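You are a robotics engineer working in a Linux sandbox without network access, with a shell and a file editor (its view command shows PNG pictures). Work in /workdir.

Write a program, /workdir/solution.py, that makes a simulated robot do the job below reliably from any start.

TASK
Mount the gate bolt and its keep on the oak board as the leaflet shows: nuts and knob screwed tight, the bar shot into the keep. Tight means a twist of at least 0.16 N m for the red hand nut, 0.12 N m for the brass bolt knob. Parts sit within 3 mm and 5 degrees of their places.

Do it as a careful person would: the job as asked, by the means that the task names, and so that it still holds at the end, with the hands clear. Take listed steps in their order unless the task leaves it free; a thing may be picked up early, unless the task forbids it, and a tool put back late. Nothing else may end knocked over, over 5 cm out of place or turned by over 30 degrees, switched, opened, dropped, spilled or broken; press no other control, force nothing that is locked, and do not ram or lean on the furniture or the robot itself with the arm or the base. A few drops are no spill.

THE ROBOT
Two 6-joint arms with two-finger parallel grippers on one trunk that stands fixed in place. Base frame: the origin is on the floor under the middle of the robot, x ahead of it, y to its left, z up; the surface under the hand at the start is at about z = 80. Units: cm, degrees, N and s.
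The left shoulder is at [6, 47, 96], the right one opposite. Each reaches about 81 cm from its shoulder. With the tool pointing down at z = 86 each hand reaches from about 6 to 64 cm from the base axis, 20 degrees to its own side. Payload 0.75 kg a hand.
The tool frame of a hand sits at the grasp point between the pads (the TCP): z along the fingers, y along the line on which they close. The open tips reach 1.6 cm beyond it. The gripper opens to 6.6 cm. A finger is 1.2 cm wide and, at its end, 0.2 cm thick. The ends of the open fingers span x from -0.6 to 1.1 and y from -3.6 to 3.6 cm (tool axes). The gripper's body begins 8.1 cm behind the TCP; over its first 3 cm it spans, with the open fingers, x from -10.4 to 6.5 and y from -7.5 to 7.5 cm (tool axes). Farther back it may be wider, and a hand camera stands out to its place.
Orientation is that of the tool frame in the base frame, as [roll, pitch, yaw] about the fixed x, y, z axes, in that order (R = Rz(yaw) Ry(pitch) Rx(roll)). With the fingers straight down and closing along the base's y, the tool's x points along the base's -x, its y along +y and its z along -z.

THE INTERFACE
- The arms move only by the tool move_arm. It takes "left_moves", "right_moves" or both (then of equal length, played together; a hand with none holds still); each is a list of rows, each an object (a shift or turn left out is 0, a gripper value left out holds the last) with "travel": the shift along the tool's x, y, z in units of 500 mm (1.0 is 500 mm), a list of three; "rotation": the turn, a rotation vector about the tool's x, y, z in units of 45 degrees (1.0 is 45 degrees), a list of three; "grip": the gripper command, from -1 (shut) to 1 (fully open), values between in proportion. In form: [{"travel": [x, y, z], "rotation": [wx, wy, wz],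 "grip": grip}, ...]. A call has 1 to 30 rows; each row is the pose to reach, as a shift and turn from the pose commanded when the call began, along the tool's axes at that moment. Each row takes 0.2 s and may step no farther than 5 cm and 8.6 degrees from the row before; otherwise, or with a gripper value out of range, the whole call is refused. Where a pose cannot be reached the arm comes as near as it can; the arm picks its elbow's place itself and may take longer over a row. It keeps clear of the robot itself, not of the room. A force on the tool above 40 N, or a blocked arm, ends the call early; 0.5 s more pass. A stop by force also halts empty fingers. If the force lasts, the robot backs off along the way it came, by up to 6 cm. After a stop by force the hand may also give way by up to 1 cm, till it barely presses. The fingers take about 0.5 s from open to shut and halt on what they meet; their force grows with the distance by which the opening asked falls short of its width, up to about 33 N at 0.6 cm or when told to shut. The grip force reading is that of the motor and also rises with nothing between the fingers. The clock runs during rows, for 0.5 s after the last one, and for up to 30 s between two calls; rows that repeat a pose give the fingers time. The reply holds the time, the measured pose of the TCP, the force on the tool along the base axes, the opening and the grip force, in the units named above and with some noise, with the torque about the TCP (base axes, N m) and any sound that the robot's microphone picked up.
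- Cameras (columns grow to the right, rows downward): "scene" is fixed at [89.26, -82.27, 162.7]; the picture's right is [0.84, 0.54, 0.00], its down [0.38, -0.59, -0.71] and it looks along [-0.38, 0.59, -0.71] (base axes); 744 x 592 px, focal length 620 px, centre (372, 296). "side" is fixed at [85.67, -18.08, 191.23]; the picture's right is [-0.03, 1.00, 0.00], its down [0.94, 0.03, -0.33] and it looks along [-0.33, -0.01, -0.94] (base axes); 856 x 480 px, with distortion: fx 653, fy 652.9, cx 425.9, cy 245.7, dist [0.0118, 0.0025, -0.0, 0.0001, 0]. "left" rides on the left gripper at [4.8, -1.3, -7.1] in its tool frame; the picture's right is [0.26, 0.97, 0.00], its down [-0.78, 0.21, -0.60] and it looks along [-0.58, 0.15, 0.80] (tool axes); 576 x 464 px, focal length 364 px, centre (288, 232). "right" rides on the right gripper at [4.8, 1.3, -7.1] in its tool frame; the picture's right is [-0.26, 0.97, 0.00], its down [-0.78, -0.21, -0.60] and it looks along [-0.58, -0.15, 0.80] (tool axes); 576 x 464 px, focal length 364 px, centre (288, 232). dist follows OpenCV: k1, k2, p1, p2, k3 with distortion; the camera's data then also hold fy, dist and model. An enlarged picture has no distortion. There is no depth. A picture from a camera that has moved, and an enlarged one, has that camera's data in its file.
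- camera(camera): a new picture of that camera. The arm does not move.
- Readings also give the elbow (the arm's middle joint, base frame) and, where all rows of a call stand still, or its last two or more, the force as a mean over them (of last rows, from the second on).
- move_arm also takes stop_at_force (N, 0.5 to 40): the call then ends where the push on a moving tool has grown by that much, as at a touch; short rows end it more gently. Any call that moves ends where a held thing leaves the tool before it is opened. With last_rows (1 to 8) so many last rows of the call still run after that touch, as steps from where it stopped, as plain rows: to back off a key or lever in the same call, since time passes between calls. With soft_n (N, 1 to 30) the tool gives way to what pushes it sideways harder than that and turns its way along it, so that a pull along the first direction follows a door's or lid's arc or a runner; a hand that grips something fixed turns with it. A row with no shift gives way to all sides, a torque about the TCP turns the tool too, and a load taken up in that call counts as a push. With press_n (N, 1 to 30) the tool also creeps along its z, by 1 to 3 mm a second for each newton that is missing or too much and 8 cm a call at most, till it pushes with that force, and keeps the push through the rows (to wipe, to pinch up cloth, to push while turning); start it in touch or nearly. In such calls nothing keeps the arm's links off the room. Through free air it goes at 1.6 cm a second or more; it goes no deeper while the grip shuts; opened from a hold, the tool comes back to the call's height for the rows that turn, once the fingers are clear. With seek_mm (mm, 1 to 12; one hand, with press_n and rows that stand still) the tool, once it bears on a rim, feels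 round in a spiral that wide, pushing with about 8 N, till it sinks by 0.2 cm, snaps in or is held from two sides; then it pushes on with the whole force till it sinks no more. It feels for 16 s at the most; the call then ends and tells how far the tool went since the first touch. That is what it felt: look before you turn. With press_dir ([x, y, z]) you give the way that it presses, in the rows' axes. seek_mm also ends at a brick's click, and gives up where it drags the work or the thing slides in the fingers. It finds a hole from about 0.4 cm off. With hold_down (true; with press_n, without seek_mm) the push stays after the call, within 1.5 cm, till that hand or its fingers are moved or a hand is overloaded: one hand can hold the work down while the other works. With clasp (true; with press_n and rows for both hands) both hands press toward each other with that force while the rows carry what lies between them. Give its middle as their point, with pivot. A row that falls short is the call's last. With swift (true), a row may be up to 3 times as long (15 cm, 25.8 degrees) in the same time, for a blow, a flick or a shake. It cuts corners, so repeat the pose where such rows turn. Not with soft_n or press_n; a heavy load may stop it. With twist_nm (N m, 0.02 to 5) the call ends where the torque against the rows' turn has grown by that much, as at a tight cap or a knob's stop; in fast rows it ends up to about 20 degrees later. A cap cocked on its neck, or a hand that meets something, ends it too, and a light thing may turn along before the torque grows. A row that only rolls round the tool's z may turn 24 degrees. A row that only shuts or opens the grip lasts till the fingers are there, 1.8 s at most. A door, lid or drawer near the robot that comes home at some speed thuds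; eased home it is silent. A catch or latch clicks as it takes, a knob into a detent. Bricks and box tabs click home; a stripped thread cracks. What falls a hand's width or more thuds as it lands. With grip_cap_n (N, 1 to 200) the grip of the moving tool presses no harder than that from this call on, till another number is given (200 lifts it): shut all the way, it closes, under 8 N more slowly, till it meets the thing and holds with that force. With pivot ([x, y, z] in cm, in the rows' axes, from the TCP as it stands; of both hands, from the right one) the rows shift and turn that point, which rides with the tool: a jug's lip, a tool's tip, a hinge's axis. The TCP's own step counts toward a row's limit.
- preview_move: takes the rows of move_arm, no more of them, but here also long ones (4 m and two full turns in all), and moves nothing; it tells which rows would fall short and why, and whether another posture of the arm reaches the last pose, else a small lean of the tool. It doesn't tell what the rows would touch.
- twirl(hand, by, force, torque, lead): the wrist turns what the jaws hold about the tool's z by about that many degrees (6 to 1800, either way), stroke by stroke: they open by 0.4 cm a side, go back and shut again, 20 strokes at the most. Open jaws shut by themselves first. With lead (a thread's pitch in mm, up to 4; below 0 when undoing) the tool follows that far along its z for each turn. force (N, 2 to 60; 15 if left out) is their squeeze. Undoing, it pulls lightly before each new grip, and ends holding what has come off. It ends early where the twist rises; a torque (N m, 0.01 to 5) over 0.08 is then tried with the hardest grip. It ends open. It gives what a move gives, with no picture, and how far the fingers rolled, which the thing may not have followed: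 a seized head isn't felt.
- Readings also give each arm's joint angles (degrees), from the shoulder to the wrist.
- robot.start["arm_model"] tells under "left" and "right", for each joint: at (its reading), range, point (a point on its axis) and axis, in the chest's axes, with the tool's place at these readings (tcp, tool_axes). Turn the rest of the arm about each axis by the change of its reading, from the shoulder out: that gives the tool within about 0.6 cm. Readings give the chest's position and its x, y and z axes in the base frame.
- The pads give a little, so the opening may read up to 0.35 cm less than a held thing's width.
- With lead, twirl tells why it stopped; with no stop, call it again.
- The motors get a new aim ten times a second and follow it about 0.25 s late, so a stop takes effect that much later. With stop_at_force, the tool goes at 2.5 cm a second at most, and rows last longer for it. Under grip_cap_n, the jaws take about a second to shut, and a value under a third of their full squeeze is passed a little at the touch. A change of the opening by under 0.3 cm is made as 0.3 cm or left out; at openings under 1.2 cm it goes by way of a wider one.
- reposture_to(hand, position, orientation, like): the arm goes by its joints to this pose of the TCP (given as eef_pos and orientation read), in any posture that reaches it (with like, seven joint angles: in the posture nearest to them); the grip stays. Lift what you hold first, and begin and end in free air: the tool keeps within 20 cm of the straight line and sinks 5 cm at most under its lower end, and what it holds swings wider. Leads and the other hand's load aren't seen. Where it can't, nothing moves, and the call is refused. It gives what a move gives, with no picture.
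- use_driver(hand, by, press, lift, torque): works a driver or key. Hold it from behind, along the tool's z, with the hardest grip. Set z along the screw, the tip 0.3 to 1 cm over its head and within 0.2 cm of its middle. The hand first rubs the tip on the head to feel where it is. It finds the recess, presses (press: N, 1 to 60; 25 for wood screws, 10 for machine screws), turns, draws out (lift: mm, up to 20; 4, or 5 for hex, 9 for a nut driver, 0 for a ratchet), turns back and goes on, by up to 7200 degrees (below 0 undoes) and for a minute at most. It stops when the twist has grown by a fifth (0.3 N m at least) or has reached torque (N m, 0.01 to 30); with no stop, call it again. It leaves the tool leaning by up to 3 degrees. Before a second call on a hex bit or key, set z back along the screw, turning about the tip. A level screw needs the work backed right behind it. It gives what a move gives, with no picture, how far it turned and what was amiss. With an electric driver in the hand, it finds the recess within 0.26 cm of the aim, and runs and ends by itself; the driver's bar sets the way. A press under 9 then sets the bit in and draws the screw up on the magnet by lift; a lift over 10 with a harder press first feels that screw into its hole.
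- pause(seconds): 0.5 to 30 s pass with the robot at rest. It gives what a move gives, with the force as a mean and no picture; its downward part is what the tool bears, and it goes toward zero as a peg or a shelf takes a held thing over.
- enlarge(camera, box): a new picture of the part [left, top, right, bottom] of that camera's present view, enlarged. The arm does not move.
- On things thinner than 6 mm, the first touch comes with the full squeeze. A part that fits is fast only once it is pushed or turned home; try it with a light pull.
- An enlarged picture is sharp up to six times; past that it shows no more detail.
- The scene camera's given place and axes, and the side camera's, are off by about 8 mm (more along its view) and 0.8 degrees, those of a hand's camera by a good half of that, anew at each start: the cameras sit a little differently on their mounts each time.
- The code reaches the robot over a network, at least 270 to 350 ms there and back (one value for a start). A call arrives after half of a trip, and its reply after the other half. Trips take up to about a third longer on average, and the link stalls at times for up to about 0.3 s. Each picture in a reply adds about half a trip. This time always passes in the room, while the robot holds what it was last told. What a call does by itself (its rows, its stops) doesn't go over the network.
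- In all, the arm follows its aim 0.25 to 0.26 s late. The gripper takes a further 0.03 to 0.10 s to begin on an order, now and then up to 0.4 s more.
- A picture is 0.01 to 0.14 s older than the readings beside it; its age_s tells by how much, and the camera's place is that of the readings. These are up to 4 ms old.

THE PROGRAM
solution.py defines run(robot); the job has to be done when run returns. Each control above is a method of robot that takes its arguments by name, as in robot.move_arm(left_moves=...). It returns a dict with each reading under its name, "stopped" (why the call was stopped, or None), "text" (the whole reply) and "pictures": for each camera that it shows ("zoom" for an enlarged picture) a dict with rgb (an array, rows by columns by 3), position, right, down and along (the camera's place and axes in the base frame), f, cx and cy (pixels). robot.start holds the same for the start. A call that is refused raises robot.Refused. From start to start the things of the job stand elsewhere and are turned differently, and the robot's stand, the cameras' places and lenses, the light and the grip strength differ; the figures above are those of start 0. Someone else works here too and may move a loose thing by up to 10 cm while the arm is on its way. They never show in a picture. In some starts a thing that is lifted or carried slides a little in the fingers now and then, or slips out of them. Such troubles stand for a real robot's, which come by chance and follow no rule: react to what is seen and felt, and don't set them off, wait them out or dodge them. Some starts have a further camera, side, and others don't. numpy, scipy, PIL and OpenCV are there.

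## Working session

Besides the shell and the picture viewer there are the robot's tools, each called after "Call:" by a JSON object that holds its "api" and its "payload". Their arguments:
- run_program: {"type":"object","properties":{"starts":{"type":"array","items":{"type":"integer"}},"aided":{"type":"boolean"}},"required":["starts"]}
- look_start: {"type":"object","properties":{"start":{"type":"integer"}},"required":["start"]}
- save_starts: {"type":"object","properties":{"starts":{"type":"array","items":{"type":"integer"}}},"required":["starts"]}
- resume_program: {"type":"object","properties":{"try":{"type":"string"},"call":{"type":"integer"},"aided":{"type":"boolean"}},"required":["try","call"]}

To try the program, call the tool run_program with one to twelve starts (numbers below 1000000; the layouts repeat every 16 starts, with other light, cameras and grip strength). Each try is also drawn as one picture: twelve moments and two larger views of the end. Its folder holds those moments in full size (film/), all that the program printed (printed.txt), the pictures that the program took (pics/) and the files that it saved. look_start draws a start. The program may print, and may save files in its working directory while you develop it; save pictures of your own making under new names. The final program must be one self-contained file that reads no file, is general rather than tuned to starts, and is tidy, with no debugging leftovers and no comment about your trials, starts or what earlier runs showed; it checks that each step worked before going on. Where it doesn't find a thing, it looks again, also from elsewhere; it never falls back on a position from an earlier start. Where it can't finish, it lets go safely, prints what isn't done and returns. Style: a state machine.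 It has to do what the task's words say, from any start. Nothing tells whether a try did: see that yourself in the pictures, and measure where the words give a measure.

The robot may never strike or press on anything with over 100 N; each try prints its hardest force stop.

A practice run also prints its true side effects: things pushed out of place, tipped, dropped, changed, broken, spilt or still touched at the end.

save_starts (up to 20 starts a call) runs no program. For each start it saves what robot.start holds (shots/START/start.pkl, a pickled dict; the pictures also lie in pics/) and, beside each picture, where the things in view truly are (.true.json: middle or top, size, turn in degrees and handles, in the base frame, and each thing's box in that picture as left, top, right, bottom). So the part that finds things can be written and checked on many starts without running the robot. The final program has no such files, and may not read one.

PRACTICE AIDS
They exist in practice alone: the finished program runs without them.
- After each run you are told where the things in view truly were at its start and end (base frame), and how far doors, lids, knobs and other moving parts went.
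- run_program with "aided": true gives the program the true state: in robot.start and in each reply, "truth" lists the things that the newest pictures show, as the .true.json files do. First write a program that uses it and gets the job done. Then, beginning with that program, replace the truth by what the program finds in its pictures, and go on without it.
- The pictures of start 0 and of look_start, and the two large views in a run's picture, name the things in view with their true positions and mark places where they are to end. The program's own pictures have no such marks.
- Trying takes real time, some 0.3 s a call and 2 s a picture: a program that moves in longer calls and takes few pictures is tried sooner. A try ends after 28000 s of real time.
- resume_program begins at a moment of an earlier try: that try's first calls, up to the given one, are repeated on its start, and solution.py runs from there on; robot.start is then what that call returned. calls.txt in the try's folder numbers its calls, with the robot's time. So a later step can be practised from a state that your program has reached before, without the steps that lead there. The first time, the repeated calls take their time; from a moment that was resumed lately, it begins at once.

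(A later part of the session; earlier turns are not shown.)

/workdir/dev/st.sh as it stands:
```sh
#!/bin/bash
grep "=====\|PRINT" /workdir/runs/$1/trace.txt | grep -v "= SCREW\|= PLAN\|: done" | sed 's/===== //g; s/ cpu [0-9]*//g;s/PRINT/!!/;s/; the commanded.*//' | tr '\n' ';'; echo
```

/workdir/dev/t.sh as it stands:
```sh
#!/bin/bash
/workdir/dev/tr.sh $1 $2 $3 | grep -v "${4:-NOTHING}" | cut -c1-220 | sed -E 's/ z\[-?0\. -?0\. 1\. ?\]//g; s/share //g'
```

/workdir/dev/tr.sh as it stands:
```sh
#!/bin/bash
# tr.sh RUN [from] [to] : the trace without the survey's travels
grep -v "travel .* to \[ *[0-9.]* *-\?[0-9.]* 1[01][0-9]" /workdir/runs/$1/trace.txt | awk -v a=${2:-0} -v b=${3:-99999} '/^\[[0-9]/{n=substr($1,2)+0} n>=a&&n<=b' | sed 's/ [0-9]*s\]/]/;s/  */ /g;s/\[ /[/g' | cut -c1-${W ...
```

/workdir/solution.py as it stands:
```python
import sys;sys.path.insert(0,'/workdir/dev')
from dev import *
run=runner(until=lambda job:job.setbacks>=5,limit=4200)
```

```bash
cd /workdir; for s in 71 84 88; do echo == $s; grep -E "refit (knob|nut 1)|TIGHTEN|!!" runs/042_start$s/trace.txt | cut -c1-170 | tail -32; done
```

```text
== 71
[175 317s] refit nut 1 share 0.80 d[0.03 0.08 0.08] [-0.51 -0.22  0.  ] [-2.97  2.08  0.98] z[-0.    0.01  1.  ] yaw0.0
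[184 342s] refit nut 1 share 0.80 d[ 0.   -0.01 -0.01] [-0.01 -0.16 -0.  ] [-2.97  2.07  0.87] z[-0.01  0.01  1.  ] yaw0.0
[198 375s] refit nut 1 share 0.81 d[-0.01 -0.    0.01] [-0.13  0.22  0.  ] [-2.98  2.07  0.79] z[-0.    0.01  1.  ] yaw0.0
[208 401s] refit nut 1 share 0.80 d[-0.01 -0.   -0.01] [0.1  0.09 0.  ] [-2.99  2.07  0.69] z[-0.    0.01  1.  ] yaw-0.0
[218 428s] refit nut 1 share 0.80 d[-0.01 -0.    0.01] [0.13 0.06 0.  ] [-3.    2.06  0.61] z[-0.    0.01  1.  ] yaw-0.0
[228 455s] refit nut 1 share 0.80 d[-0.01 -0.01 -0.01] [-0.16 -0.01  0.  ] [-3.    2.05  0.51] z[-0.    0.01  1.  ] yaw-0.0
[235 474s] ===== TIGHTEN nut 1 cpu 44
[241 487s] refit nut 1 share 0.84 d[-0.02  0.02  0.09] [-0.2  -0.16  0.  ] [-3.02  2.07  0.6 ] z[-0.    0.01  1.  ] yaw0.0
[305 624s] refit nut 1 share 0.82 d[-0.01 -0.    0.  ] [-0.03 -0.02  0.  ] [-3.03  2.07  0.61] z[-0.    0.01  1.  ] yaw0.0
[315 643s] ===== TIGHTEN nut 1 cpu 72
[320 649s] refit nut 1 share 0.84 d[0.01 0.   0.04] [ 0.02 -0.13 -0.  ] [-3.02  2.07  0.64] z[-0.01  0.01  1.  ] yaw0.0
[384 781s] refit nut 1 share 0.83 d[ 0.01  0.   -0.02] [-0.17  0.12 -0.  ] [-3.01  2.07  0.62] z[-0.    0.02  1.  ] yaw0.0
[398 807s] ===== TIGHTEN nut 1 cpu 99
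[403 813s] refit nut 1 share 0.84 d[-0.01 -0.    0.02] [0.03 0.16 0.  ] [-3.01  2.07  0.64] z[-0.    0.02  1.  ] yaw-0.0
[470 956s] refit nut 1 share 0.81 d[-0.05  0.04 -0.06] [ 0.77  0.05 -0.  ] [-3.07  2.11  0.58] z[-0.  0.  1.] yaw-0.0
[479 974s] ===== TIGHTEN nut 1 cpu 128
[484 979s] refit nut 1 share 0.83 d[ 0.01 -0.01  0.05] [-0.42 -0.23 -0.  ] [-3.06  2.1   0.63] z[-0.    0.01  1.  ] yaw0.0
[543 1108s] refit nut 1 share 0.82 d[ 0.04 -0.02  0.01] [-0.14 -0.04  0.  ] [-3.01  2.08  0.64] z[-0.01  0.01  1.  ] yaw0.0
[553 1128s] ===== TIGHTEN nut 1 cpu 155
[558 1133s] refit nut 1 share 0.84 d[-0.    0.    0.04] [-0.02  0.07 -0.  ] [-3.01  2.08  0.68] z[-0.    0.01  1.  ] yaw-0.0
== 84
[174 324s] refit nut 1 share 0.78 d[-0.01  0.05 -0.01] [-0.89 -0.11 -0.  ] [-3.01  2.05  0.89] z[-0.    0.02  1.  ] yaw0.0
[184 350s] refit nut 1 share 0.78 d[0.   0.01 0.04] [-0.16  0.2  -0.  ] [-3.01  2.06  0.83] z[0.   0.02 1.  ] yaw-0.0
[198 385s] refit nut 1 share 0.76 d[0.01 0.   0.01] [-0.04 -0.15 -0.  ] [-3.    2.06  0.75] z[-0.    0.02  1.  ] yaw-0.0
[212 420s] refit nut 1 share 0.76 d[-0.   -0.02 -0.05] [ 0.11 -0.24  0.  ] [-3.01  2.03  0.6 ] z[-0.01  0.02  1.  ] yaw0.0
[222 449s] refit nut 1 share 0.78 d[0.01 0.01 0.03] [0.02 0.02 0.  ] [-3.    2.05  0.54] z[-0.01  0.02  1.  ] yaw0.0
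[232 475s] refit nut 1 share 0.77 d[-0.  0. -0.] [-0.03  0.17 -0.  ] [-3.    2.05  0.44] z[-0.    0.02  1.  ] yaw0.0
[239 497s] ===== TIGHTEN nut 1 cpu 46
[245 509s] refit nut 1 share 0.82 d[0.   0.05 0.06] [0.  0.1 0. ] [-3.    2.09  0.51] z[-0.    0.02  1.  ] yaw-0.0
[376 803s] ===== TIGHTEN nut 2 cpu 61
[594 1303s] ===== TIGHTEN nut 3 cpu 111
[1017 2203s] refit knob share 0.71 d[-0.11  0.1   0.31] [-1.4   0.11  0.  ] [-0.44  0.08  1.72] z[0.   0.02 1.  ] yaw-0.0
[1027 2230s] refit knob share 0.73 d[ 0.05 -0.    0.  ] [-0.19  0.14 -0.  ] [-0.39  0.08  1.64] z[0.   0.03 1.  ] yaw-0.0
[1036 2257s] refit knob share 0.70 d[ 0.09 -0.01  0.  ] [-0.03 -0.1   0.  ] [-0.29  0.06  1.55] z[0.   0.03 1.  ] yaw-0.0
[1046 2284s] refit knob share 0.70 d[ 0.19 -0.04 -0.01] [-0.1  0.  -0. ] [-0.11  0.02  1.44] z[0.   0.03 1.  ] yaw-0.0
[1055 2310s] refit knob share 0.70 d[ 0.17 -0.04  0.03] [ 0.05 -0.09  0.  ] [ 0.06 -0.01  1.37] z[0.   0.03 1.  ] yaw-0.0
[1064 2337s] refit knob share 0.69 d[ 0.19 -0.01  0.  ] [-0.16  0.   -0.  ] [ 0.25 -0.02  1.28] z[0.   0.03 1.  ] yaw-0.0
[1074 2363s] refit knob share 0.69 d[0.14 0.02 0.  ] [0.03 0.04 0.  ] [ 0.39 -0.    1.19] z[0.   0.03 1.  ] yaw-0.0
[1079 2377s] ===== TIGHTEN knob cpu 257
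[1084 2384s] refit knob share 0.76 d[0.01 0.06 0.08] [ 0.21 -0.1   0.  ] [0.4  0.05 1.27] z[0.   0.03 1.  ] yaw-0.0
[1141 2510s] refit knob share 0.62 d[ 0.22 -0.01 -0.1 ] [-0.04 -0.51  0.  ] [0.59 0.07 1.25] z[0.01 0.03 1.  ] yaw-0.0
[1151 2530s] ===== TIGHTEN knob cpu 283
[1156 2535s] refit knob share 0.73 d[ 0.02 -0.12 -0.03] [-0.91  0.08 -0.  ] [ 0.61 -0.05  1.23] z[0.01 0.05 1.  ] yaw-0.0
[1213 2659s] refit knob share 0.78 d[ 0.11 -0.02 -0.01] [-0.26  0.36 -0.  ] [ 0.71 -0.07  1.23] z[0.01 0.05 1.  ] yaw-0.0
[1223 2679s] ===== TIGHTEN knob cpu 308
[1228 2684s] refit knob share 0.77 d[ 0.02 -0.    0.02] [-0.15  0.11 -0.  ] [ 0.73 -0.07  1.24] z[0.01 0.05 1.  ] yaw-0.0
[1292 2822s] refit knob share 0.77 d[ 0.07 -0.   -0.05] [-0.36  0.1   0.  ] [ 0.8  -0.08  1.19] z[0.02 0.06 1.  ] yaw-0.0
[1302 2843s] ===== TIGHTEN knob cpu 334
[1307 2849s] refit knob share 0.78 d[-0.04 -0.01  0.03] [-0.08 -0.03  0.  ] [ 0.76 -0.09  1.22] z[0.02 0.06 1.  ] yaw-0.0
== 88
[316 635s] refit nut 1 share 0.78 d[-0. -0. -0.] [-0.06  0.07 -0.  ] [-2.99  2.05  0.48] z[0.01 0.02 1.  ] yaw-0.0
[322 650s] ===== TIGHTEN nut 1 cpu 71
[327 658s] refit nut 1 share 0.82 d[-0.01  0.04  0.09] [ 0.42 -0.09 -0.  ] [-3.    2.1   0.57] z[0.   0.01 1.  ] yaw-0.0
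[347 683s] refit nut 1 share 0.79 d[ 0.   -0.03 -0.11] [-0.4  -0.28  0.  ] [-2.99  2.06  0.46] z[-0.    0.02  1.  ] yaw-0.0
[354 703s] ===== TIGHTEN nut 1 cpu 73
[359 712s] refit nut 1 share 0.82 d[-0.01  0.03  0.04] [ 0.34  0.11 -0.  ] [-3.    2.09  0.51] z[0.   0.01 1.  ] yaw-0.0
[412 811s] ===== TIGHTEN nut 2 cpu 79
[459 917s] ===== TIGHTEN nut 2 cpu 84
[518 1040s] ===== TIGHTEN nut 2 cpu 91
[704 1444s] ===== TIGHTEN nut 3 cpu 116
[1072 2200s] refit knob share 0.19 d[ 0.03 -0.01  0.04] [-1.76 -0.04  0.  ] [0.36 0.27 1.26] z[ 0.   -0.03  1.  ] yaw-0.0
[1078 2209s] refit knob share 0.32 d[ 0.03 -0.08 -0.13] [ 0.11 -0.17  0.  ] [0.75 0.41 1.93] z[ 0.   -0.05  1.  ] yaw0.0
[1088 2238s] refit knob share 0.55 d[ 0.04 -0.01 -0.16] [ 1.17 -1.27 -0.  ] [0.79 0.41 1.68] z[-0.02 -0.07  1.  ] yaw-0.1
[1097 2265s] refit knob share 0.59 d[ 0.06 -0.02 -0.02] [-0.03 -0.34  0.  ] [0.85 0.39 1.57] z[-0.03 -0.07  1.  ] yaw-0.1
[1107 2295s] refit knob share 0.60 d[ 0.12 -0.06 -0.03] [-0.42  0.09  0.  ] [0.97 0.33 1.45] z[-0.02 -0.06  1.  ] yaw-0.1
[1116 2322s] refit knob share 0.60 d[-0.04 -0.07  0.03] [-1.3   0.53 -0.  ] [0.93 0.26 1.39] z[-0.02 -0.04  1.  ] yaw-0.1
[1126 2350s] refit knob share 0.62 d[-0.02 -0.05  0.02] [-0.83 -0.01  0.  ] [0.91 0.21 1.32] z[-0.02 -0.02  1.  ] yaw-0.1
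[1136 2377s] refit knob share 0.62 d[ 0.04 -0.04 -0.02] [-0.57 -0.34  0.  ] [0.95 0.17 1.21] z[-0.02 -0.01  1.  ] yaw-0.1
[1141 2393s] ===== TIGHTEN knob cpu 244
[1146 2401s] refit knob share 0.66 d[-0.    0.05  0.03] [-0.14  0.58  0.  ] [0.95 0.22 1.24] z[-0.01 -0.01  1.  ] yaw-0.1
[1204 2528s] refit knob share 0.61 d[-0.04 -0.01 -0.06] [ 0.09  0.08 -0.  ] [0.91 0.21 1.18] z[-0.01 -0.01  1.  ] yaw-0.1
[1215 2550s] ===== TIGHTEN knob cpu 268
[1220 2555s] refit knob share 0.65 d[-0.13 -0.01  0.03] [-0.14  0.81  0.  ] [0.78 0.2  1.21] z[ 0.   -0.01  1.  ] yaw-0.1
[1277 2682s] refit knob share 0.63 d[-0.01  0.   -0.03] [ 0.13 -0.02 -0.  ] [0.77 0.2  1.17] z[ 0.   -0.01  1.  ] yaw-0.1
[1287 2702s] ===== TIGHTEN knob cpu 296
[1292 2706s] refit knob share 0.65 d[-0.06 -0.    0.04] [ 0.02  0.17 -0.  ] [0.71 0.2  1.22] z[ 0.01 -0.01  1.  ] yaw-0.1
[1349 2831s] refit knob share 0.65 d[-0.07  0.02 -0.01] [-0.01 -0.09  0.  ] [0.65 0.22 1.21] z[ 0.   -0.01  1.  ] yaw-0.1
[1360 2852s] ===== TIGHTEN knob cpu 318
[1365 2856s] refit knob share 0.66 d[-0.03  0.    0.03] [-0.12  0.26  0.  ] [0.62 0.22 1.24] z[ 0.01 -0.01  1.  ] yaw-0.1
[1424 2983s] refit knob share 0.63 d[ 0.   -0.02 -0.05] [-0.03 -0.3  -0.  ] [0.63 0.21 1.19] z[-0.   -0.01  1.  ] yaw-0.1
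[1437 3008s] ===== TIGHTEN knob cpu 342
[1442 3013s] refit knob share 0.65 d[-0.01 -0.01  0.02] [-0.1   0.37  0.  ] [0.62 0.2  1.21] z[ 0.   -0.01  1.  ] yaw-0.1
```

```bash
cd /workdir; ls -ld --time-style=full-iso runs/042_start*/printed.txt | awk '{print $7,$9}'; ls -l --time-style=full-iso solution.py | awk '{print $7}'; for r in runs/038_* runs/039_* runs/042_*; do echo -n "$(basename $r): "; awk '/===== TIGHTEN/{f=1;next} f&&/refit/{n=split($0,a,"]"); print; f=0}' $r/trace.txt | sed -E 's/.*refit (nut|knob) ?[0-9]? ?share [0-9.]+ d\[[^]]*\] \[[^]]*\] \[ *([-0-9.]+) +([-0-9.]+) +([-0-9.]+) *\].*/\1:\4/' | tr '\n' ' '; echo; done; grep -n "STEPS = " -A12 dev/src/*.py | head -30
```

```text
23:23:15.750348895 runs/042_start69/printed.txt
22:53:04.562262309 runs/042_start71/printed.txt
23:19:01.082336720 runs/042_start75/printed.txt
23:34:00.334379710 runs/042_start76/printed.txt
23:20:30.402340990 runs/042_start79/printed.txt
23:10:17.502311690 runs/042_start81/printed.txt
23:17:44.338333051 runs/042_start82/printed.txt
23:23:34.834349807 runs/042_start84/printed.txt
23:27:40.326361543 runs/042_start88/printed.txt
23:24:26.542352279 runs/042_start89/printed.txt
22:27:33.890192036
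038_start48: nut:0.87 nut:0.84 nut:0.44 nut:0.32 nut:0.19 knob:1.11 
038_start53: nut:0.4 nut:0.44 nut:0.39 nut:0.28 nut:0.36 knob:1.11 
038_start55: nut:0.37 nut:0.77 nut:0.28 nut:0.64 nut:0.56 nut:0.31 knob:1.07 
038_start59: nut:0.34 nut:0.86 nut:0.71 nut:0.68 nut:0.67 nut:0.3 nut:0.38 nut:0.28 knob:1.14 
038_start60: nut:0.54 nut:0.38 nut:0.26 nut:0.34 nut:0.37 knob:1.15 
038_start61: nut:0.42 nut:0.24 nut:0.3 
038_start62: nut:0.34 nut:0.28 nut:0.31 
038_start63: nut:0.33 nut:0.29 nut:0.26 knob:1.09 
039_start65: 
039_start66: 
039_start67: nut:0.32 nut:0.21 nut:0.26 nut:0.27 knob:1.66 knob:1.05 
039_start68: nut:0.34 nut:0.3 nut:0.25 
039_start70: nut:0.89 nut:0.96 nut:0.31 nut:0.65 nut:0.29 nut:0.62 nut:0.6 nut:0.58 nut:0.58 nut:0.56 nut:0.48 nut:0.36 nut:0.29 knob:1.5 knob:1.13 
039_start72: 
039_start73: nut:0.33 nut:0.29 nut:0.78 nut:0.79 nut:0.32 
039_start74: nut:0.42 nut:0.3 nut:0.46 nut:0.35 knob:1.11 
039_start77: nut:0.38 nut:0.25 nut:0.44 knob:1.11 
039_start78: nut:0.34 nut:0.26 nut:0.13 knob:1.12 
042_start69: nut:0.98 nut:0.96 nut:0.93 nut:0.88 nut:0.67 nut:0.63 nut:0.59 nut:0.57 nut:0.82 nut:0.43 nut:0.99 nut:0.62 nut:0.58 nut:0.54 nut:0.53 knob:1.56 knob:1.51 knob:1.5 knob:1.23 knob:1.19 
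042_start71: nut:0.6 nut:0.64 nut:0.64 nut:0.63 nut:0.68 
042_start75: nut:1.12 nut:1.03 nut:0.99 nut:0.5 nut:0.96 nut:0.42 nut:0.91 nut:0.42 knob:1.16 
042_start76: nut:1.03 nut:0.47 nut:0.45 nut:0.87 nut:0.5 knob:1.22 knob:1.22 knob:1.25 
042_start79: nut:0.86 nut:0.69 nut:0.51 nut:0.61 nut:0.56 nut:0.5 nut:0.44 nut:0.42 nut:0.74 nut:0.7 nut:0.46 knob:1.23 knob:1.23 knob:1.24 
042_start81: nut:0.55 nut:0.88 nut:0.41 nut:0.89 nut:0.46 knob:1.49 knob:1.21 knob:1.18 
042_start82: nut:0.53 nut:0.49 nut:0.92 nut:0.9 nut:0.67 nut:0.44 nut:0.39 knob:1.15 
042_start84: nut:0.51 nut:0.44 nut:0.47 knob:1.27 knob:1.23 knob:1.24 knob:1.22 
042_start88: nut:0.77 nut:0.57 nut:0.51 nut:0.88 nut:0.65 nut:0.39 nut:0.44 knob:1.24 knob:1.21 knob:1.22 knob:1.24 knob:1.21 
042_start89: nut:0.96 nut:0.84 nut:0.79 nut:0.8 nut:0.74 nut:0.62 nut:0.61 nut:0.55 nut:0.83 nut:0.61 nut:0.45 nut:0.96 nut:0.94 nut:0.91 nut:0.86 nut:0.74 nut:0.53 nut:0.48 nut:0.44 knob:1.23 knob:1.2 
dev/src/60_plan.py:114:STEPS = [Step("bolt plate", PLATE, shift(PLATE_X, 0, 0), STUD_TOP), Step("keep", KEEP, shift(KEEP_X, 0, 0), STUD_TOP),
dev/src/60_plan.py-115-         *(Step(f"nut {i + 1}", NUT, shift(*xy, SHEET), 0.9, 0.7, 0.28) for i, xy in enumerate(STUDS)),
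dev/src/60_plan.py-116-         Step("bar", BAR, shift(BAR_X, 0, BAR_Z)), Step("knob", KNOB, shift(BAR_X, 0, BAR_Z - 0.05), 0.72, 0.62, 0.22)]
dev/src/60_plan.py-117-
dev/src/60_plan.py-118-
dev/src/60_plan.py-119-def bar_at_rest(x):
dev/src/60_plan.py-120-    """The bar's pose in the guides with its middle at x. While that is behind the plate, its tail hangs down."""
dev/src/60_plan.py-121-    edge = PLATE_X - 6.5
dev/src/60_plan.py-122-    return shift(edge, 0, BAR_Z) @ turn(-3.3 * (x < edge) * Y) @ shift(x - edge, 0, 0)
dev/src/60_plan.py-123-
dev/src/60_plan.py-124-
dev/src/60_plan.py-125-# ---------------------------------------------------------------- planning
dev/src/60_plan.py-126-
```

```bash
cd /workdir; cat dev/src/20_shape.py
```

```text
# ---------------------------------------------------------------- shapes, and fitting them to pictures

# A material is told from its surroundings by one mix of R, G and B that is higher inside it.
ANY, BLACK, RED, STEEL = range(4)
SIGHT_LINE = np.r_[0.1:1:0.1, 1:4.5:0.2][:, None]
MIX = np.array([[0, 0, 0], [-1, 0, 0.6], [1, -2, 1], [-0.35, 0, 1]], float)


class Shape:
    """The edges of a rigid thing, with enough of its volume to tell which of them a camera sees."""

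    def __init__(self, step, inner=0.4, graze=0.0):
        """inner is the weight of edges within the outline. An edge counts as hidden if the line of sight to it
        clears the body by less than the share graze of the distance."""
        self.step, self.rows, self.limbs, self.boxes, self.rounds = step, [], [], [], []
        self.inner, self.margin = inner, 0.03 - graze * SIGHT_LINE

    def edge(self, a, b, n1, n2, kind=ANY, smooth=False, weight=1.0, face=False):
        a, b = np.array(a, float), np.array(b, float)
        length = np.linalg.norm(b - a)
        count = max(1, round(length / self.step))
        weight *= min(1.0, length / self.step)
        for t in (np.arange(count) + 0.5) / count:
            self.rows.append([*(a + t * (b - a)), *((b - a) / length), *n1, *n2, kind, smooth, weight, face])

    def prism(self, outline, lo, hi, kind, axes=(0, 1, 2), weights=(1.0, 1.0), face=False):
        """An anticlockwise outline in the first two axes, drawn out along the third."""
        A = np.eye(3)[list(axes)]
        pts = np.array(outline, float) @ A[:2]
        sides = unit(np.roll(pts, -1, 0) - pts)
        normals = np.cross(sides, A[2])
        for i, a in enumerate(pts):
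            b = pts[(i + 1) % len(pts)]
            if weights[0]:
                self.edge(a + lo * A[2], b + lo * A[2], -A[2], normals[i], kind, weight=weights[0])
            self.edge(a + hi * A[2], b + hi * A[2], A[2], normals[i], kind, weight=weights[1], face=face)
            if weights[0]:
                smooth = normals[i] @ normals[i - 1] > 0.5
                self.edge(a + lo * A[2], a + hi * A[2], normals[i - 1], normals[i], kind, smooth, weights[0])

    def ring(self, centre, r, n1, n2, kind, weight=1.0, count=None, face=False, smooth=False):
        """A circle about z; the normals of the faces that meet in it are given as (outward, up)."""
        count = count or max(12, round(2 * np.pi * r / self.step))
        for t in np.arange(count) * 2 * np.pi / count:
            out, up = np.array([np.cos(t), np.sin(t), 0]), np.array([0, 0, 1.0])
            self.rows.append([*(centre + r * out), -out[1], out[0], 0, *(n1[0] * out + n1[1] * up),
                              *(n2[0] * out + n2[1] * up), kind, smooth, weight, face])

    def lathe(self, xy, profile, kind, weight=1.0, foot=1.0):
        """A turned body; the profile lists (radius, height) from the bottom up, and may have a weight for each."""
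        pts, weights = np.array(profile, float), np.broadcast_to(weight, len(profile))
        sides = unit(np.diff(pts, axis=0))
        normals = np.vstack([[0, -1], sides[:, ::-1] * [1, -1], [0, 1]])
        for i, (r, z) in enumerate(pts):
            if i or foot:
                self.ring(np.array([*xy, z]), r, normals[i], normals[i + 1], kind, weights[i] * (1 if i else foot),
                          smooth=normals[i] @ normals[i + 1] > 0.9)
        for a, b, n, weight in zip(pts, pts[1:], normals[1:], weights[1:]):
            if b[1] > a[1]:
                self.limbs.append((np.array([*xy, 0.0]), a, b, n, kind, weight))
        self.rounds.append((np.array(xy, float), pts))

    def solid(self, lo, hi):
        self.boxes.append((np.array(lo, float), np.array(hi, float)))

    def inside(self, P, margin=np.array([0.03])):
        hit = np.zeros(P.shape[:-1], bool)
        for lo, hi in self.boxes:
            hit |= ((P > lo + margin) & (P < hi - margin)).all(-1)
        for xy, pts in self.rounds:
            r = np.interp(P[..., 2], pts[:, 1], pts[:, 0], left=-1, right=-1)
            hit |= np.hypot(P[..., 0] - xy[0], P[..., 1] - xy[1]) < r - margin[..., 0]
        return hit

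    def seen(self, eye):
        """Points of the edges seen from eye: place, tangent, outward direction, material and weight."""
        rows = [np.asarray(self.rows)]
        self.rows = rows[0]
        for origin, a, b, n, kind, weight in self.limbs:
            d = eye - origin
            reach = (a[0] * n[0] - (d[2] - a[1]) * n[1]) / (n[0] * max(np.hypot(*d[:2]), 1e-6))
            if abs(reach) < 1:
                count = max(1, round(np.linalg.norm(b - a) / min(self.step, 0.2)))
                for t in np.arctan2(d[1], d[0]) + np.arccos(reach) * np.array([1, -1]):
                    B = np.array([[np.cos(t), np.sin(t), 0], [0, 0, 1]])
                    normal, look = n @ B, 0.01 * unit(d - a @ B)
                    rows.append([[*(origin + (a + s * (b - a)) @ B), *(unit(b - a) @ B), *(normal + look),
                                  *(normal - look), kind, 1, weight, 0] for s in (np.arange(count) + 0.5) / count])
        rows = np.vstack(rows)
        to_eye = unit(eye - rows[:, :3])
        f1, f2 = (rows[:, 6:9] * to_eye).sum(1) > 0, (rows[:, 9:12] * to_eye).sum(1) > 0
        keep = (f1 ^ f2) | (f1 & f2 & (rows[:, 13] == 0))
        rows, to_eye, crease, f1 = rows[keep], to_eye[keep], (f1 & f2)[keep], f1[keep]
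        line = to_eye[:, None] * SIGHT_LINE
        keep = ~self.inside(rows[:, None, :3] + line, self.margin).any(1)
        face = (rows[:, 15] > 0) & f1
        inner = ~face & (crease | self.inside(rows[:, None, :3] - line).any(1))
        out = np.where(face[:, None], rows[:, 9:12] - rows[:, 6:9] * (rows[:, 6:9] * rows[:, 9:12]).sum(1)[:, None],
                       rows[:, 6:9] + rows[:, 9:12])
        kind = np.where(inner, ANY, rows[:, 12]).astype(int)
        weight = rows[:, 14] * np.where(inner, self.inner, 1.0)
        return rows[keep, :3], rows[keep, 3:6], out[keep], kind[keep], weight[keep]


class Group:
    """Shapes at given poses that are fitted as one. Screens are further shapes that only hide them;
    if marks are given, only the edges close to these points count."""

    def __init__(self, members, screens=(), marks=None):
        self.members, self.screens, self.marks = list(members), list(screens), marks

    def seen(self, eye):
        found = []
        for i, (shape, T) in enumerate(self.members):
            P, D, out, kind, weight = shape.seen(apply(inv(T), eye))
            P, free = apply(T, P), np.ones(len(P), bool)
            if self.marks is not None:
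                free = np.linalg.norm(P[:, None] - self.marks, axis=2).min(1) < 0.9
            line = P[:, None] + unit(eye - P)[:, None] * SIGHT_LINE
            for other, place in self.members[:i] + self.members[i + 1:] + self.screens:
                free &= ~other.inside(apply(inv(place), line)).any(1)
            found.append([a[free] for a in (P, D @ T[:3, :3].T, out @ T[:3, :3].T, kind, weight)])
        return [np.concatenate(a) for a in zip(*found)]


def rounded(a, b, r):
    turn = np.radians([0, 30, 60, 90])
    return [((a - r) * sx + r * np.cos(t + k * np.pi / 2), (b - r) * sy + r * np.sin(t + k * np.pi / 2))
            for k, (sx, sy) in enumerate([(1, 1), (-1, 1), (-1, -1), (1, -1)]) for t in turn]


SHEET, GUIDE_TOP, GUIDE_OUT, GUIDE_IN, HOLE_R = 0.3, 2.0, 0.97, 0.73, 0.36


def fitting(half, guides, holes):
    """The bolt plate or the keep: a sheet with holes, under square guides that run along x."""
    s = Shape(0.25)
    s.prism(rounded(half, 2.9, 0.4), 0, SHEET, BLACK, weights=(0.7, 1.0))
    s.solid([-half + 0.05, -2.85, 0], [half - 0.05, 2.85, SHEET])
    o, i, top, roof = GUIDE_OUT, GUIDE_IN, GUIDE_TOP, GUIDE_TOP - GUIDE_OUT + GUIDE_IN
    arch = [(i, SHEET), (o, SHEET), (o, top - 0.2), (o - 0.06, top - 0.06), (o - 0.2, top), (0.2 - o, top),
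            (0.06 - o, top - 0.06), (-o, top - 0.2), (-o, SHEET), (-i, SHEET), (-i, roof), (i, roof)]
    for x in guides:
        s.prism(arch, x - 1, x + 1, BLACK, axes=(1, 2, 0))
        s.solid([x - 1, 0.05 - o, roof], [x + 1, o - 0.05, top])
        s.solid([x - 1, i, 0], [x + 1, o, top - 0.1])
        s.solid([x - 1, -o, 0], [x + 1, -i, top - 0.1])
    for x, y in holes:
        s.ring(np.array([x, y, SHEET]), HOLE_R, (0, 1), (-1, 0), ANY, 1.2)
    return s


OAK_TOP, STUD_TOP, PLATE_X, KEEP_X = 3.6, 1.2, -2.0, 6.7
STUDS = [(PLATE_X - 1, 2), (PLATE_X + 1, -2), (KEEP_X, -2)]
TRAY_STANDS = [((x - a, y - b, 0), (x + a, y + b, 0.85)) for x, y, a, b in (
    (-12, -4.8, 0.35, 1.5), (-2, -4.8, 0.35, 1.5), (-13, 3.1, 0.35, 2.6), (-5, 3.1, 0.35, 2.6), (6.9, -3.3, 1.7, 1.5),
    (2.5, 5, 0.25, 0.25), (8.25, 5, 0.25, 0.25), (14, 5, 0.25, 0.25))]
LEAFLET_PANEL, LEAFLET_SLOPE = 30.0, rot(-28 * X)


def stud(s, xy, top=STUD_TOP, weight=2.0):
    s.lathe(xy, [(0.3, 0), (0.3, top - 0.12), (0.2, top)], STEEL, weight, foot=0.3)


def oak_board():
    s = Shape(0.4)
    for a, b in ((-10.5, 4.66), (5.06, 10.5)):
        s.solid([a, -5, -OAK_TOP], [b, 5, 0])
        for y in (-4.98, 4.98):
            s.edge((a, y, -0.03), (b, y, -0.03), Z, np.sign(y) * Y)
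        for x, side in ((a, -1), (b, 1)):
            s.edge((x, -5, -0.03), (x, 5, -0.03), Z, side * X)
    for xy in STUDS:
        stud(s, xy)
    stud(s, (KEEP_X, 2), 0.9)
    return s


def hand_nut():
    s = Shape(0.15)
    s.lathe((0, 0), [(0.65, 0), (0.65, 1.8), (1.19, 1.8), (1.19, 2.8)], RED, foot=0.7)
    s.ring(np.array([0, 0, 2.8]), 0.32, (0, 1), (-1, 0), ANY)
    return s


def knob():
    s = Shape(0.15, inner=1.0, graze=0.05)
    s.lathe((0, 0), [(0.2, 0), (0.3, 0.12), (0.3, 0.7), (0.55, 0.7), (0.55, 2.93), (1.24, 3.48), (1.22, 4.36),
                     (0.9, 4.61), (0.5, 4.74), (0.05, 4.8)], ANY, [2.5] * 5 + [1] * 5)
    return s


def steel_bar(hole):
    s = Shape(0.3)
    h = 0.65
    for k in range(4):
        R = rot([90 * k, 0, 0])
        up, side = R @ [0, 0, 1.0], R @ [0, 1.0, 0]
        s.edge(R @ [-8, h, h], R @ [8, h, h], up, side, ANY)
        for e in (-1, 1):
            slope = unit(up * 0.5 + [0.24 * e, 0, 0])
            s.edge(R @ [8 * e, -h, h], R @ [8 * e, h, h], up, slope, ANY, weight=1.5)
            s.edge(R @ [8.5 * e, -0.41, 0.41], R @ [8.5 * e, 0.41, 0.41], slope, (e, 0, 0), ANY, weight=3)
    if hole:
        s.ring(h * Z, 0.32, (0, 1), (-1, 0), ANY, 4.0, count=16)
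    s.solid([-8, -h, -h], [8, h, h])
    s.solid([-8.5, -0.41, -0.41], [8.5, 0.41, 0.41])
    return s


def parts_board():
    s = Shape(0.6)
    s.prism([(16.5, 8.5), (-16.5, 8.5), (-16.5, -8.5), (16.5, -8.5)], -0.9, 0, ANY, weights=(0, 1.0))
    for lo, hi in TRAY_STANDS:
        s.prism([hi[:2], (lo[0], hi[1]), lo[:2], (hi[0], lo[1])], 0, hi[2], ANY, weights=(0, 2.0))
    return s


def leaflet():
    s = Shape(0.8)
    foot, top = np.array([0, -9.65, 0.1]), np.array([0, -9.65, 0]) + LEAFLET_PANEL * LEAFLET_SLOPE[:, 2]
    front = -LEAFLET_SLOPE[:, 1]
    for side in (-1, 1):
        s.edge(foot + 21 * side * X, top + 21 * side * X, front, side * X)
        s.edge((21 * side, -9.65, 0.2), (21 * side, 9.65, 0.2), Z, side * X)
    s.edge(foot - 21 * X, foot + 21 * X, front, -Z)
    s.edge(top - 21 * X, top + 21 * X, front, Y)
    return s


def candidates(view, uv, normal, kind, span):
    """Looks across each edge point for steps in colour: the best three, as offsets and strengths."""
    step = max(0.5, span / 12)
    s = np.arange(-span - 2 * step, span + 2.01 * step, step)
    along = normal[:, ::-1] * [1, -1]
    grid, side = uv[:, None] + s[:, None] * normal[:, None], along[:, None] * max(1.2, step)
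    strips = view.sample(np.hstack([grid - side, grid, grid + side]), max(0.7, 0.7 * step))
    strip = strips.reshape(len(uv), 3, len(s), 3).mean(1)
    change = strip[:, 2:] - strip[:, :-2]
    level = np.sqrt(strip[:, 1:-1].mean(2) + 25)
    plain = np.linalg.norm(change, axis=2) * 0.5
    strength = np.where(kind[:, None] == ANY, plain, -np.einsum("nsc,nc->ns", change, MIX[kind])) / level
    a, b, c = strength[:, :-2], strength[:, 1:-1], strength[:, 2:]
    peak = np.where((b > a) & (b >= c) & (b > 0), b, 0)
    offset = s[2:-2] + step * 0.5 * (a - c) / np.minimum(a - 2 * b + c, -1e-6)
    best = np.argsort(-peak, axis=1)[:, :3]
    peak, offset = np.take_along_axis(peak, best, 1), np.take_along_axis(offset, best, 1)
    return np.where(peak > 0, offset, 0), peak ** 2 / (peak ** 2 + 0.25) * (peak / (peak[:, :1] + 1e-6)) ** 0.5


def edge_points(shape, T, view):
    P, D, out, kind, weight = shape.seen(apply(inv(T), view.T[:3, 3]))
    W = apply(T, P)
    uv = view.project(W)
    tangent = view.project(W + 0.01 * D @ T[:3, :3].T) - uv
    normal = unit(tangent[:, ::-1] * [1, -1] + 1e-9)
    normal *= np.where((normal * (view.project(W + 0.01 * out @ T[:3, :3].T) - uv)).sum(1) < 0, -1, 1)[:, None]
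    depth = view.depth(W)
    weight = weight * np.clip(np.linalg.norm(tangent, axis=1) * depth / view.f / 0.007, 0, 1)
    ok = view.shows(W)
    return P[ok], uv[ok], normal[ok], kind[ok], weight[ok], depth[ok]


NUDGES = [nudged(np.eye(4), 1e-3 * e) for e in np.eye(6)]


def fit(sights, T, sigma, spans, prior=None, frame=np.eye(4)):
    """Moves the pose T until a shape's edges lie on the pictures' edges; sights pairs shapes with views.

    sigma (cm and degrees, at and along a frame in the shape) is how far it may stray from the prior pose,
    and spans are how far the edges are sought in each round. Returns the pose and the share of edges found.
    """
    prior = T if prior is None else prior
    R, p = frame[:3, :3], frame[:3, 3]
    A = np.block([[R.T, np.radians(np.cross(p, R.T))], [np.zeros((3, 3)), R.T]]) / np.asarray(sigma)[:, None]
    stiff, share = A.T @ A, 0.0
    for span in spans:
        parts = []
        for shape, view in sights:
            P, uv, normal, kind, weight, depth = edge_points(shape, T, view)
            if len(P) < 6:
                continue
            scale = view.f / np.median(depth)
            pixels = max(2.5, span * scale)
            offset, strength = candidates(view, uv, normal, kind, pixels)
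            J = np.stack([((view.project(apply(T @ step, P)) - uv) * normal).sum(1) * 1e3 for step in NUDGES], 1)
            noise = np.full(len(P), np.hypot(0.4, 0.012 * scale))
            parts.append((J, offset, strength, weight, np.full(len(P), pixels), noise))
        if not parts:
            return T, 0.0
        J, offset, strength, weight, pixels, noise = (np.concatenate(a) for a in zip(*parts))
        away = inv(T) @ prior
        x0, x = np.r_[away[:3, 3], rotvec(away[:3, :3])], np.zeros(6)
        for width in (0.7, 0.5, 0.4, 0.3, 0.22, 0.16, 0.16):
            tolerance = np.maximum(width * pixels, 1.3 * noise)
            miss = offset - (J @ x)[:, None]
            like = strength * np.exp(-0.5 * (miss / tolerance[:, None]) ** 2)
            total = like.sum(1) + 1e-9
            w = weight * total / (total + 0.15) / np.maximum(tolerance, noise) ** 2
            H = J.T @ (J * w[:, None]) + stiff
            x = x + np.linalg.solve(H, J.T @ (w * (like * miss).sum(1) / total) + stiff @ (x0 - x))
        T = nudged(T, x)
        near = strength * np.exp(-0.5 * ((offset - (J @ x)[:, None]) / (2.5 * noise[:, None])) ** 2)
        share = near.max(1) @ weight / weight.sum()
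    return T, share


def surest(fits):
    return max(fits, key=lambda found: found[1], default=(None, 0.0))


FINGER_TIP = 1.6
PAD = np.array([0.33, 0, FINGER_TIP])  # midway between the fingertips, in the tool's frame


def finger_corners(side, width, length):
    """The four corners of a finger's section at that distance from its tip, in the tool's frame."""
    x0, x1 = -0.163 - 0.367 * length, 0.83 + 0.189 * length
    y0, y1 = width / 2 + 0.1 * length, width / 2 + 0.147 + 0.455 * length
    return np.array([[x, side * y, FINGER_TIP - length] for x, y in ((x0, y0), (x1, y0), (x1, y1), (x0, y1))])


def fingers(width):
    s = Shape(0.12)
    for side in (-1, 1):
        tip, root = finger_corners(side, width, 0), finger_corners(side, width, 4.0)
        normals = unit(np.cross(np.roll(tip, -1, 0) - tip, tip - root)) * side
        for i in range(4):
            s.edge(tip[i], root[i], normals[i - 1], normals[i], BLACK, weight=0.4)
            s.edge(tip[i], tip[(i + 1) % 4], (0, 0, 1), normals[i], BLACK, weight=2.0)
    return s


@functools.cache
def hand_balls(opening, sign, lengths=(0.45, 1.1, 2, 3.2, 4.5, 6)):
    """The hand's bulk as balls (x, y, z, radius) in the tool's frame."""
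    balls = [[*p, 0] for side in (-1, 1) for length in lengths for p in finger_corners(side, opening, length)]
    for side in (-1, 1):
        balls += [[0, side * (opening / 2 + 2.2), -6.5, 2.2], [0, side * 2.8, -9.3, 2.7],
                  [-0.5, side * 5.7, -9.3, 2.2], [0.5, side * 5.7, -9.3, 2.2], [-8.3, side * 0.8, -10.4, 2.9]]
    return np.array(balls + [[-4.5, 0, -11.3, 2.9], [5.5, -1.3 * sign, -7.9, 1.6], [0, 0, -13, 3.7], [0, 0, -17, 3.5]])


def placed(T, balls):
    return np.c_[apply(T, balls[:, :3]), balls[:, 3]]


def apart(a, b):
    """How far each of the balls a is from the nearest of the balls b."""
    return (np.linalg.norm(a[:, None, :3] - b[:, :3], axis=2) - b[:, 3]).min(1) - a[:, 3]
```

```bash
cd /workdir; ls dev dev/src runs/042_start71 | head -100; dev/t.sh 042_start71 150 260 | cut -c1-200
```

```text
dev:
__pycache__
arm0.py
bardata.py
bartest.py
bartest2.py
base0.py
bench
build.sh
data.py
dev.py
dump.py
ed.py
expl.py
fetchtest.py
firsttest.py
geo.py
heldtest.py
holetest.py
kin.py
knobfind.py
knobfit.py
lay.py
lead.py
leads.py
lint.py
mont.py
ov.py
ovs.py
pecks.py
pic.py
pics.py
placetest.py
raw.py
rec.py
seats.py
sfm.py
sfm2.py
shape.py
shapefit.py
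sol.py
src
st.sh
t.sh
tr.sh
tt.sh
viz.py

dev/src:
10_geo.py
20_shape.py
30_arm.py
40_calib.py
50_find.py
60_plan.py
70_hands.py
80_job.py

runs/042_start71:
calls.txt
dump
film
film.png
lead.txt
moves.txt
ov
pics
printed.txt
snap
solution.py
trace.txt
[151] sight_held 0.80 d[-0.01 0.07 -0.16] [0.68 0.05 0. ] w2.24 nominal [0.31 -0.03 3.8 ]
[151] ===== SEAT nut 1 cpu 34
[152] travel right to [35.08 -8.16 90.71] lean 1 miss [0.09 -0.11 -0.06] q [54. 29. 78. -1. 72. -158.]
[154] sight_oak 0.68 d[0.04 -0.13 0.04] [0.25 0.13 0.03] [35.4 -9.72 83.63] yaw-89.6
[154] sight_marks 0.68 [0. 0.] -0.00 | 0.71 [0. 0.] -0.34
[156] sight_held 0.84 d[0.03 -0.01 0.06] [0.24 -0.36 -0. ] w2.24 nominal [0.33 -0.02 3.74]
[158] sight_marks 0.66 [-0.01 -0.06] 0.50 | 0.66 [0.03 -0. ] -0.19
[160] settle 0.031 miss [-0.03 0.01 0.01 -0.02 -0.06 -0.23]
[163] sight_held 0.84 d[0.01 0.01 0.01] [0.29 -0.13 -0. ] w2.23 nominal [0.33 -0.01 3.74]
[163] lower 0.16 part-goal [0.06 -0.01 0.74 -0.1 -0.05 -0.13] entry 0.9
[165] wind False 322 twist 0.061 q5 162
[167] sight_marks 0.59 [-0.01 0.03] 0.30 | 0.67 [-0. -0.02] -0.21
[170] sight_move [-0.24 -0.15 0.17] of [-0.16 -0.12 0.13] shares [0.58, 0.59, 0.59]
[171] is_fast True
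[171] ===== SCREW nut 1 cpu 36
[175] sight_oak 0.69 d[0.09 -0.18 0.04] [0.51 0.21 0.55] [35.17 -9.82 83.59] yaw-88.8
[175] refit nut 1 0.80 d[0.03 0.08 0.08] [-0.51 -0.22 0. ] [-2.97 2.08 0.98] z[-0. 0.01 1. ] yaw0.0
[177] close_in miss [-0.07 0.02 0.04 0.04 -0.04 -0.12] w2.27
[179] wind False 325 twist 0.030 q5 160
[179] ===== SCREW nut 1 cpu 38
[184] sight_oak 0.67 d[0.02 0.01 0.04] [0.58 0.08 -0.21] [35.19 -9.82 83.6 ] yaw-88.8
[184] refit nut 1 0.80 d[0. -0.01 -0.01] [-0.01 -0.16 -0. ] [-2.97 2.07 0.87] z[-0.01 0.01 1. ] yaw0.0
[190] settle 0.084 miss [0.08 -0.01 0.26 -0.25 -0.55 0.26]
[191] close_in miss [-0.12 -0.08 -0.01 -0.72 0.08 -0.06] w2.3
[193] wind False 325 twist 0.089 q5 160
[193] ===== SCREW nut 1 cpu 39
[198] sight_oak 0.68 d[-0.01 -0. 0. ] [0.43 0.11 -0.08] [35.19 -9.81 83.6 ] yaw-88.7
[198] refit nut 1 0.81 d[-0.01 -0. 0.01] [-0.13 0.22 0. ] [-2.98 2.07 0.79] z[-0. 0.01 1. ] yaw0.0
[201] close_in miss [0.05 0.06 0.14 0.19 -0.36 0.15] w2.3
[203] wind False 325 twist 0.071 q5 161
[203] ===== SCREW nut 1 cpu 40
[208] sight_oak 0.68 d[-0. -0.03 0.01] [0.43 0.16 -0.14] [35.16 -9.8 83.59] yaw-88.7
[208] refit nut 1 0.80 d[-0.01 -0. -0.01] [0.1 0.09 0. ] [-2.99 2.07 0.69] z[-0. 0.01 1. ] yaw-0.0
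[211] close_in miss [0.02 0.05 0.11 -0.03 -0.05 0.05] w2.3
[213] wind False 325 twist 0.102 q5 160
[213] ===== SCREW nut 1 cpu 41
[218] sight_oak 0.67 d[-0.02 -0.01 0.02] [0.39 0.17 -0.08] [35.15 -9.77 83.6 ] yaw-88.6
[218] refit nut 1 0.80 d[-0.01 -0. 0.01] [0.13 0.06 0. ] [-3. 2.06 0.61] z[-0. 0.01 1. ] yaw-0.0
[221] close_in miss [-0.1 -0.03 0. -0.55 0.34 0.21] w2.25
[223] wind False 325 twist 0.030 q5 160
[223] ===== SCREW nut 1 cpu 43
[228] sight_oak 0.67 d[-0. 0. -0.01] [0.35 0.18 -0.07] [35.16 -9.76 83.59] yaw-88.5
[228] refit nut 1 0.80 d[-0.01 -0.01 -0.01] [-0.16 -0.01 0. ] [-3. 2.05 0.51] z[-0. 0.01 1. ] yaw-0.0
[231] close_in miss [-0.07 -0. 0.12 0.09 0.15 -0.11] w2.27
[233] STOP stopped in row 10 (right hand): the torque grew by the amount asked; the commanded pose is now the measured one
[233] wind True 325 twist -0.121 q5 59
[235] ===== TIGHTEN nut 1 cpu 44
[239] travel right to [36.85 -6.92 90.81] lean 0 miss [0.07 0.12 0.43] q [52. 33. 71. -0. 76. -164.]
[241] sight_oak 0.68 d[-0.01 -0.03 0.01] [0.39 0.25 -0.26] [35.14 -9.74 83.59] yaw-88.6
[241] refit nut 1 0.84 d[-0.02 0.02 0.09] [-0.2 -0.16 0. ] [-3.02 2.07 0.6 ] z[-0. 0.01 1. ] yaw0.0
[246] settle 0.075 miss [-0.03 -0.07 0.56 -0.29 -0.07 0.13]
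[248] close_in miss [0. 0.07 0. 0.08 0.09 0.21] w2.27
[254] PRINT nut 1, tighten: the nut is tight but stands 0.3 cm too high
[254] ===== RECOVER nut 1 cpu 45
[258] ===== SURVEY nut 1 cpu 45
```

```bash
cd /workdir; dev/st.sh 039_start77; dev/t.sh 039_start77 150 260 | cut -c1-200 | head -90
```

```text
[0 0s] CALIBRATE bolt plate;[48 74s] PICK bolt plate;[63 126s] RELAY bolt plate;[69 139s] PICK bolt plate;[80 161s] SEAT bolt plate;[99 190s] CHECK bolt plate;[101 190s] PICK keep;[111 206s] SEAT keep;[130 234s] CHECK keep;[132 234s] PICK nut 1;[146 258s] SEAT nut 1;[229 455s] TIGHTEN nut 1;[250 482s] PICK nut 2;[262 504s] SEAT nut 2;[345 716s] RESTORE nut 2;[354 730s] TIGHTEN nut 2;[372 754s] PICK nut 3;[387 783s] RELAY nut 3;[394 797s] PICK nut 3;[397 806s] !! nut 3, pick: the nut is not where it was;[397 806s] RECOVER nut 3;[401 813s] SURVEY nut 3;[442 883s] PICK nut 3;[457 932s] HAND_OVER nut 3;[474 968s] SEAT nut 3;[551 1156s] RESTORE nut 3;[560 1169s] TIGHTEN nut 3;[576 1200s] PICK bar;[590 1228s] RELAY bar;[596 1241s] PICK bar;[611 1271s] INSERT bar;[636 1322s] SHOOT bar;[670 1379s] SHOOT bar;[686 1406s] PICK knob;[698 1435s] HAND_OVER knob;[716 1473s] SEAT knob;[716 1473s] !! knob, seat: the knob has tipped in the fingers;[716 1473s] RECOVER knob;[725 1493s] SURVEY knob;[766 1563s] PICK knob;[768 1598s] PICK knob;[778 1614s] HAND_OVER knob;[794 1643s] SEAT knob;[883 1866s] TIGHTEN knob;[900 1889s] INSPECT knob;[905 1897s] SLIDE knob;[918 1923s] INSPECT knob;
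[151] sight_held 0.81 d[-0. -0.02 0.06] [0.17 -0.37 -0. ] w2.3 nominal [0.29 -0.01 3.6 ]
[153] sight_marks 0.64 [0.01 -0.07] -0.11 | 0.71 [-0.05 0. ] 0.44
[158] settle 0.090 miss [0.09 0.02 0.15 0.11 -0.44 -0.01]
[161] sight_held 0.80 d[0.01 0. -0.02] [0.19 -0.32 -0. ] w2.3 nominal [0.28 -0. 3.62]
[161] lower 0.26 part-goal [-0.08 -0.04 0.64 0.04 0.29 0.07] entry 0.9
[163] wind False 327 twist -0.001 q5 161
[165] sight_marks 0.68 [-0.01 -0.02] 0.07 | 0.63 [-0. -0.] -0.15
[168] sight_move [-0.36 -0.01 0.06] of [-0.4 0.13 0.1 ] shares [0.48, 0.72, 0.72]
[169] is_fast True
[169] ===== SCREW nut 1 cpu 40
[173] sight_oak 0.67 d[0.22 -0.02 0.03] [0.64 -0.43 -0.41] [44.91 -25.66 83.4 ] yaw-90.4
[173] refit nut 1 0.78 d[-0. -0.03 0.01] [-0.42 0.15 -0. ] [-3. 1.97 0.91] z[0. 0.01 1. ] yaw-0.0
[175] close_in miss [0.05 -0.01 0.07 -0.08 -0. 0.09] w2.3
[177] wind False 325 twist -0.001 q5 161
[177] ===== SCREW nut 1 cpu 41
[182] sight_oak 0.67 d[0.08 0.01 0.09] [0.55 -0.48 0.19] [44.93 -25.75 83.5 ] z[-0.01 0.01 1. ] yaw-90.2
[182] refit nut 1 0.75 d[0.03 0. -0.03] [-0.66 0.52 -0. ] [-2.97 1.97 0.78] z[0.01 0.02 1. ] yaw-0.0
[187] settle 0.070 miss [-0.07 -0.01 0.16 0.04 0.49 -0.11]
[188] close_in miss [-0.06 -0.07 0.15 0.04 0.49 -0.21] w2.24
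[190] wind False 325 twist 0.043 q5 161
[190] ===== SCREW nut 1 cpu 42
[195] sight_oak 0.68 d[0.06 -0.01 -0.02] [0.1 -0.06 -0.07] [44.92 -25.81 83.48] z[-0.02 0.01 1. ] yaw-90.3
[195] refit nut 1 0.78 d[-0.01 0. 0.01] [-0.24 0.25 -0. ] [-2.98 1.98 0.7 ] z[0.02 0.02 1. ] yaw-0.0
[198] close_in miss [0.06 -0. 0.16 0.26 0.04 -0.28] w2.28
[200] wind False 325 twist -0.016 q5 162
[200] ===== SCREW nut 1 cpu 43
[205] sight_oak 0.67 d[0.13 0.02 -0.01] [0.06 0.14 -0.43] [44.93 -25.94 83.47] z[-0.02 0.01 1. ] yaw-90.7
[205] refit nut 1 0.78 d[-0.02 -0.01 -0. ] [-0.06 -0.13 0. ] [-2.99 1.97 0.61] z[0.01 0.02 1. ] yaw-0.0
[208] close_in miss [0.06 -0.01 0.12 0.36 0.17 -0.41] w2.28
[210] wind False 325 twist -0.022 q5 161
[210] ===== SCREW nut 1 cpu 44
[215] sight_oak 0.68 d[0.12 -0.08 0. ] [0.04 0.07 0.18] [44.85 -26.06 83.47] z[-0.02 0.01 1. ] yaw-90.5
[215] refit nut 1 0.79 d[-0. 0.01 0.01] [-0.09 -0.03 0. ] [-3. 1.98 0.53] z[0.01 0.03 1. ] yaw-0.0
[218] close_in miss [0.03 -0.02 0.18 0.47 -0.15 -0.23] w2.28
[220] wind False 330 twist 0.036 q5 161
[220] ===== SCREW nut 1 cpu 45
[225] sight_oak 0.69 d[0.08 -0.09 0.02] [-0.02 -0.11 0.17] [44.73 -26.14 83.45] z[-0.01 0. 1. ] yaw-90.5
[225] refit nut 1 0.79 d[-0.02 -0.01 0.03] [0.55 -0.32 -0. ] [-3.02 1.97 0.47] z[0.01 0.02 1. ] yaw-0.0
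[227] close_in miss [-0.03 -0. 0.06 0.11 0.08 -0.24] w2.3
[229] STOP stopped in row 9 (right hand): the torque grew by the amount asked; the commanded pose is now the measured one
[229] wind True 325 twist -0.139 q5 47
[229] ===== TIGHTEN nut 1 cpu 47
[234] sight_oak 0.72 d[0.12 0.05 0.05] [0.53 -0.48 0.06] [44.74 -26.27 83.43] z[-0.01 0. 1. ] yaw-90.7
[234] refit nut 1 0.76 d[0. -0.02 -0.09] [0.29 -0.14 -0. ] [-3.02 1.96 0.38] z[0.01 0.01 1. ] yaw-0.0
[237] close_in miss [0.02 0.03 -0.09 0.47 0.47 -0.41] w2.3
[250] PRINT nut 1: done
[250] ===== PLAN nut 1 cpu 48
[250] fetch right mount cost 0.1 thing [42.77 -9.27 80.62] yaw0.0 spot None
[250] ===== PICK nut 2 cpu 48
[253] travel right to [43.08 -9.38 90.32] lean 0 miss [0.1 0.09 0.26] q [45. 39. 62. -0. 79. 65.]
[254] identify nut 0.86 d[-0.17 -0.03 0.26] [-0.61 -0.03 0. ]
[258] settle 0.061 miss [-0.01 0.06 -0.03 0.15 -0.09 -0.04]
[260] close_in miss [0.02 -0.04 0.04 0.1 -0.18 -0.05] w2.24
[260] grasp 0.79 d[0. -0.02 -0.04] [-0.3 -0.02 -0. ] w2.24
```

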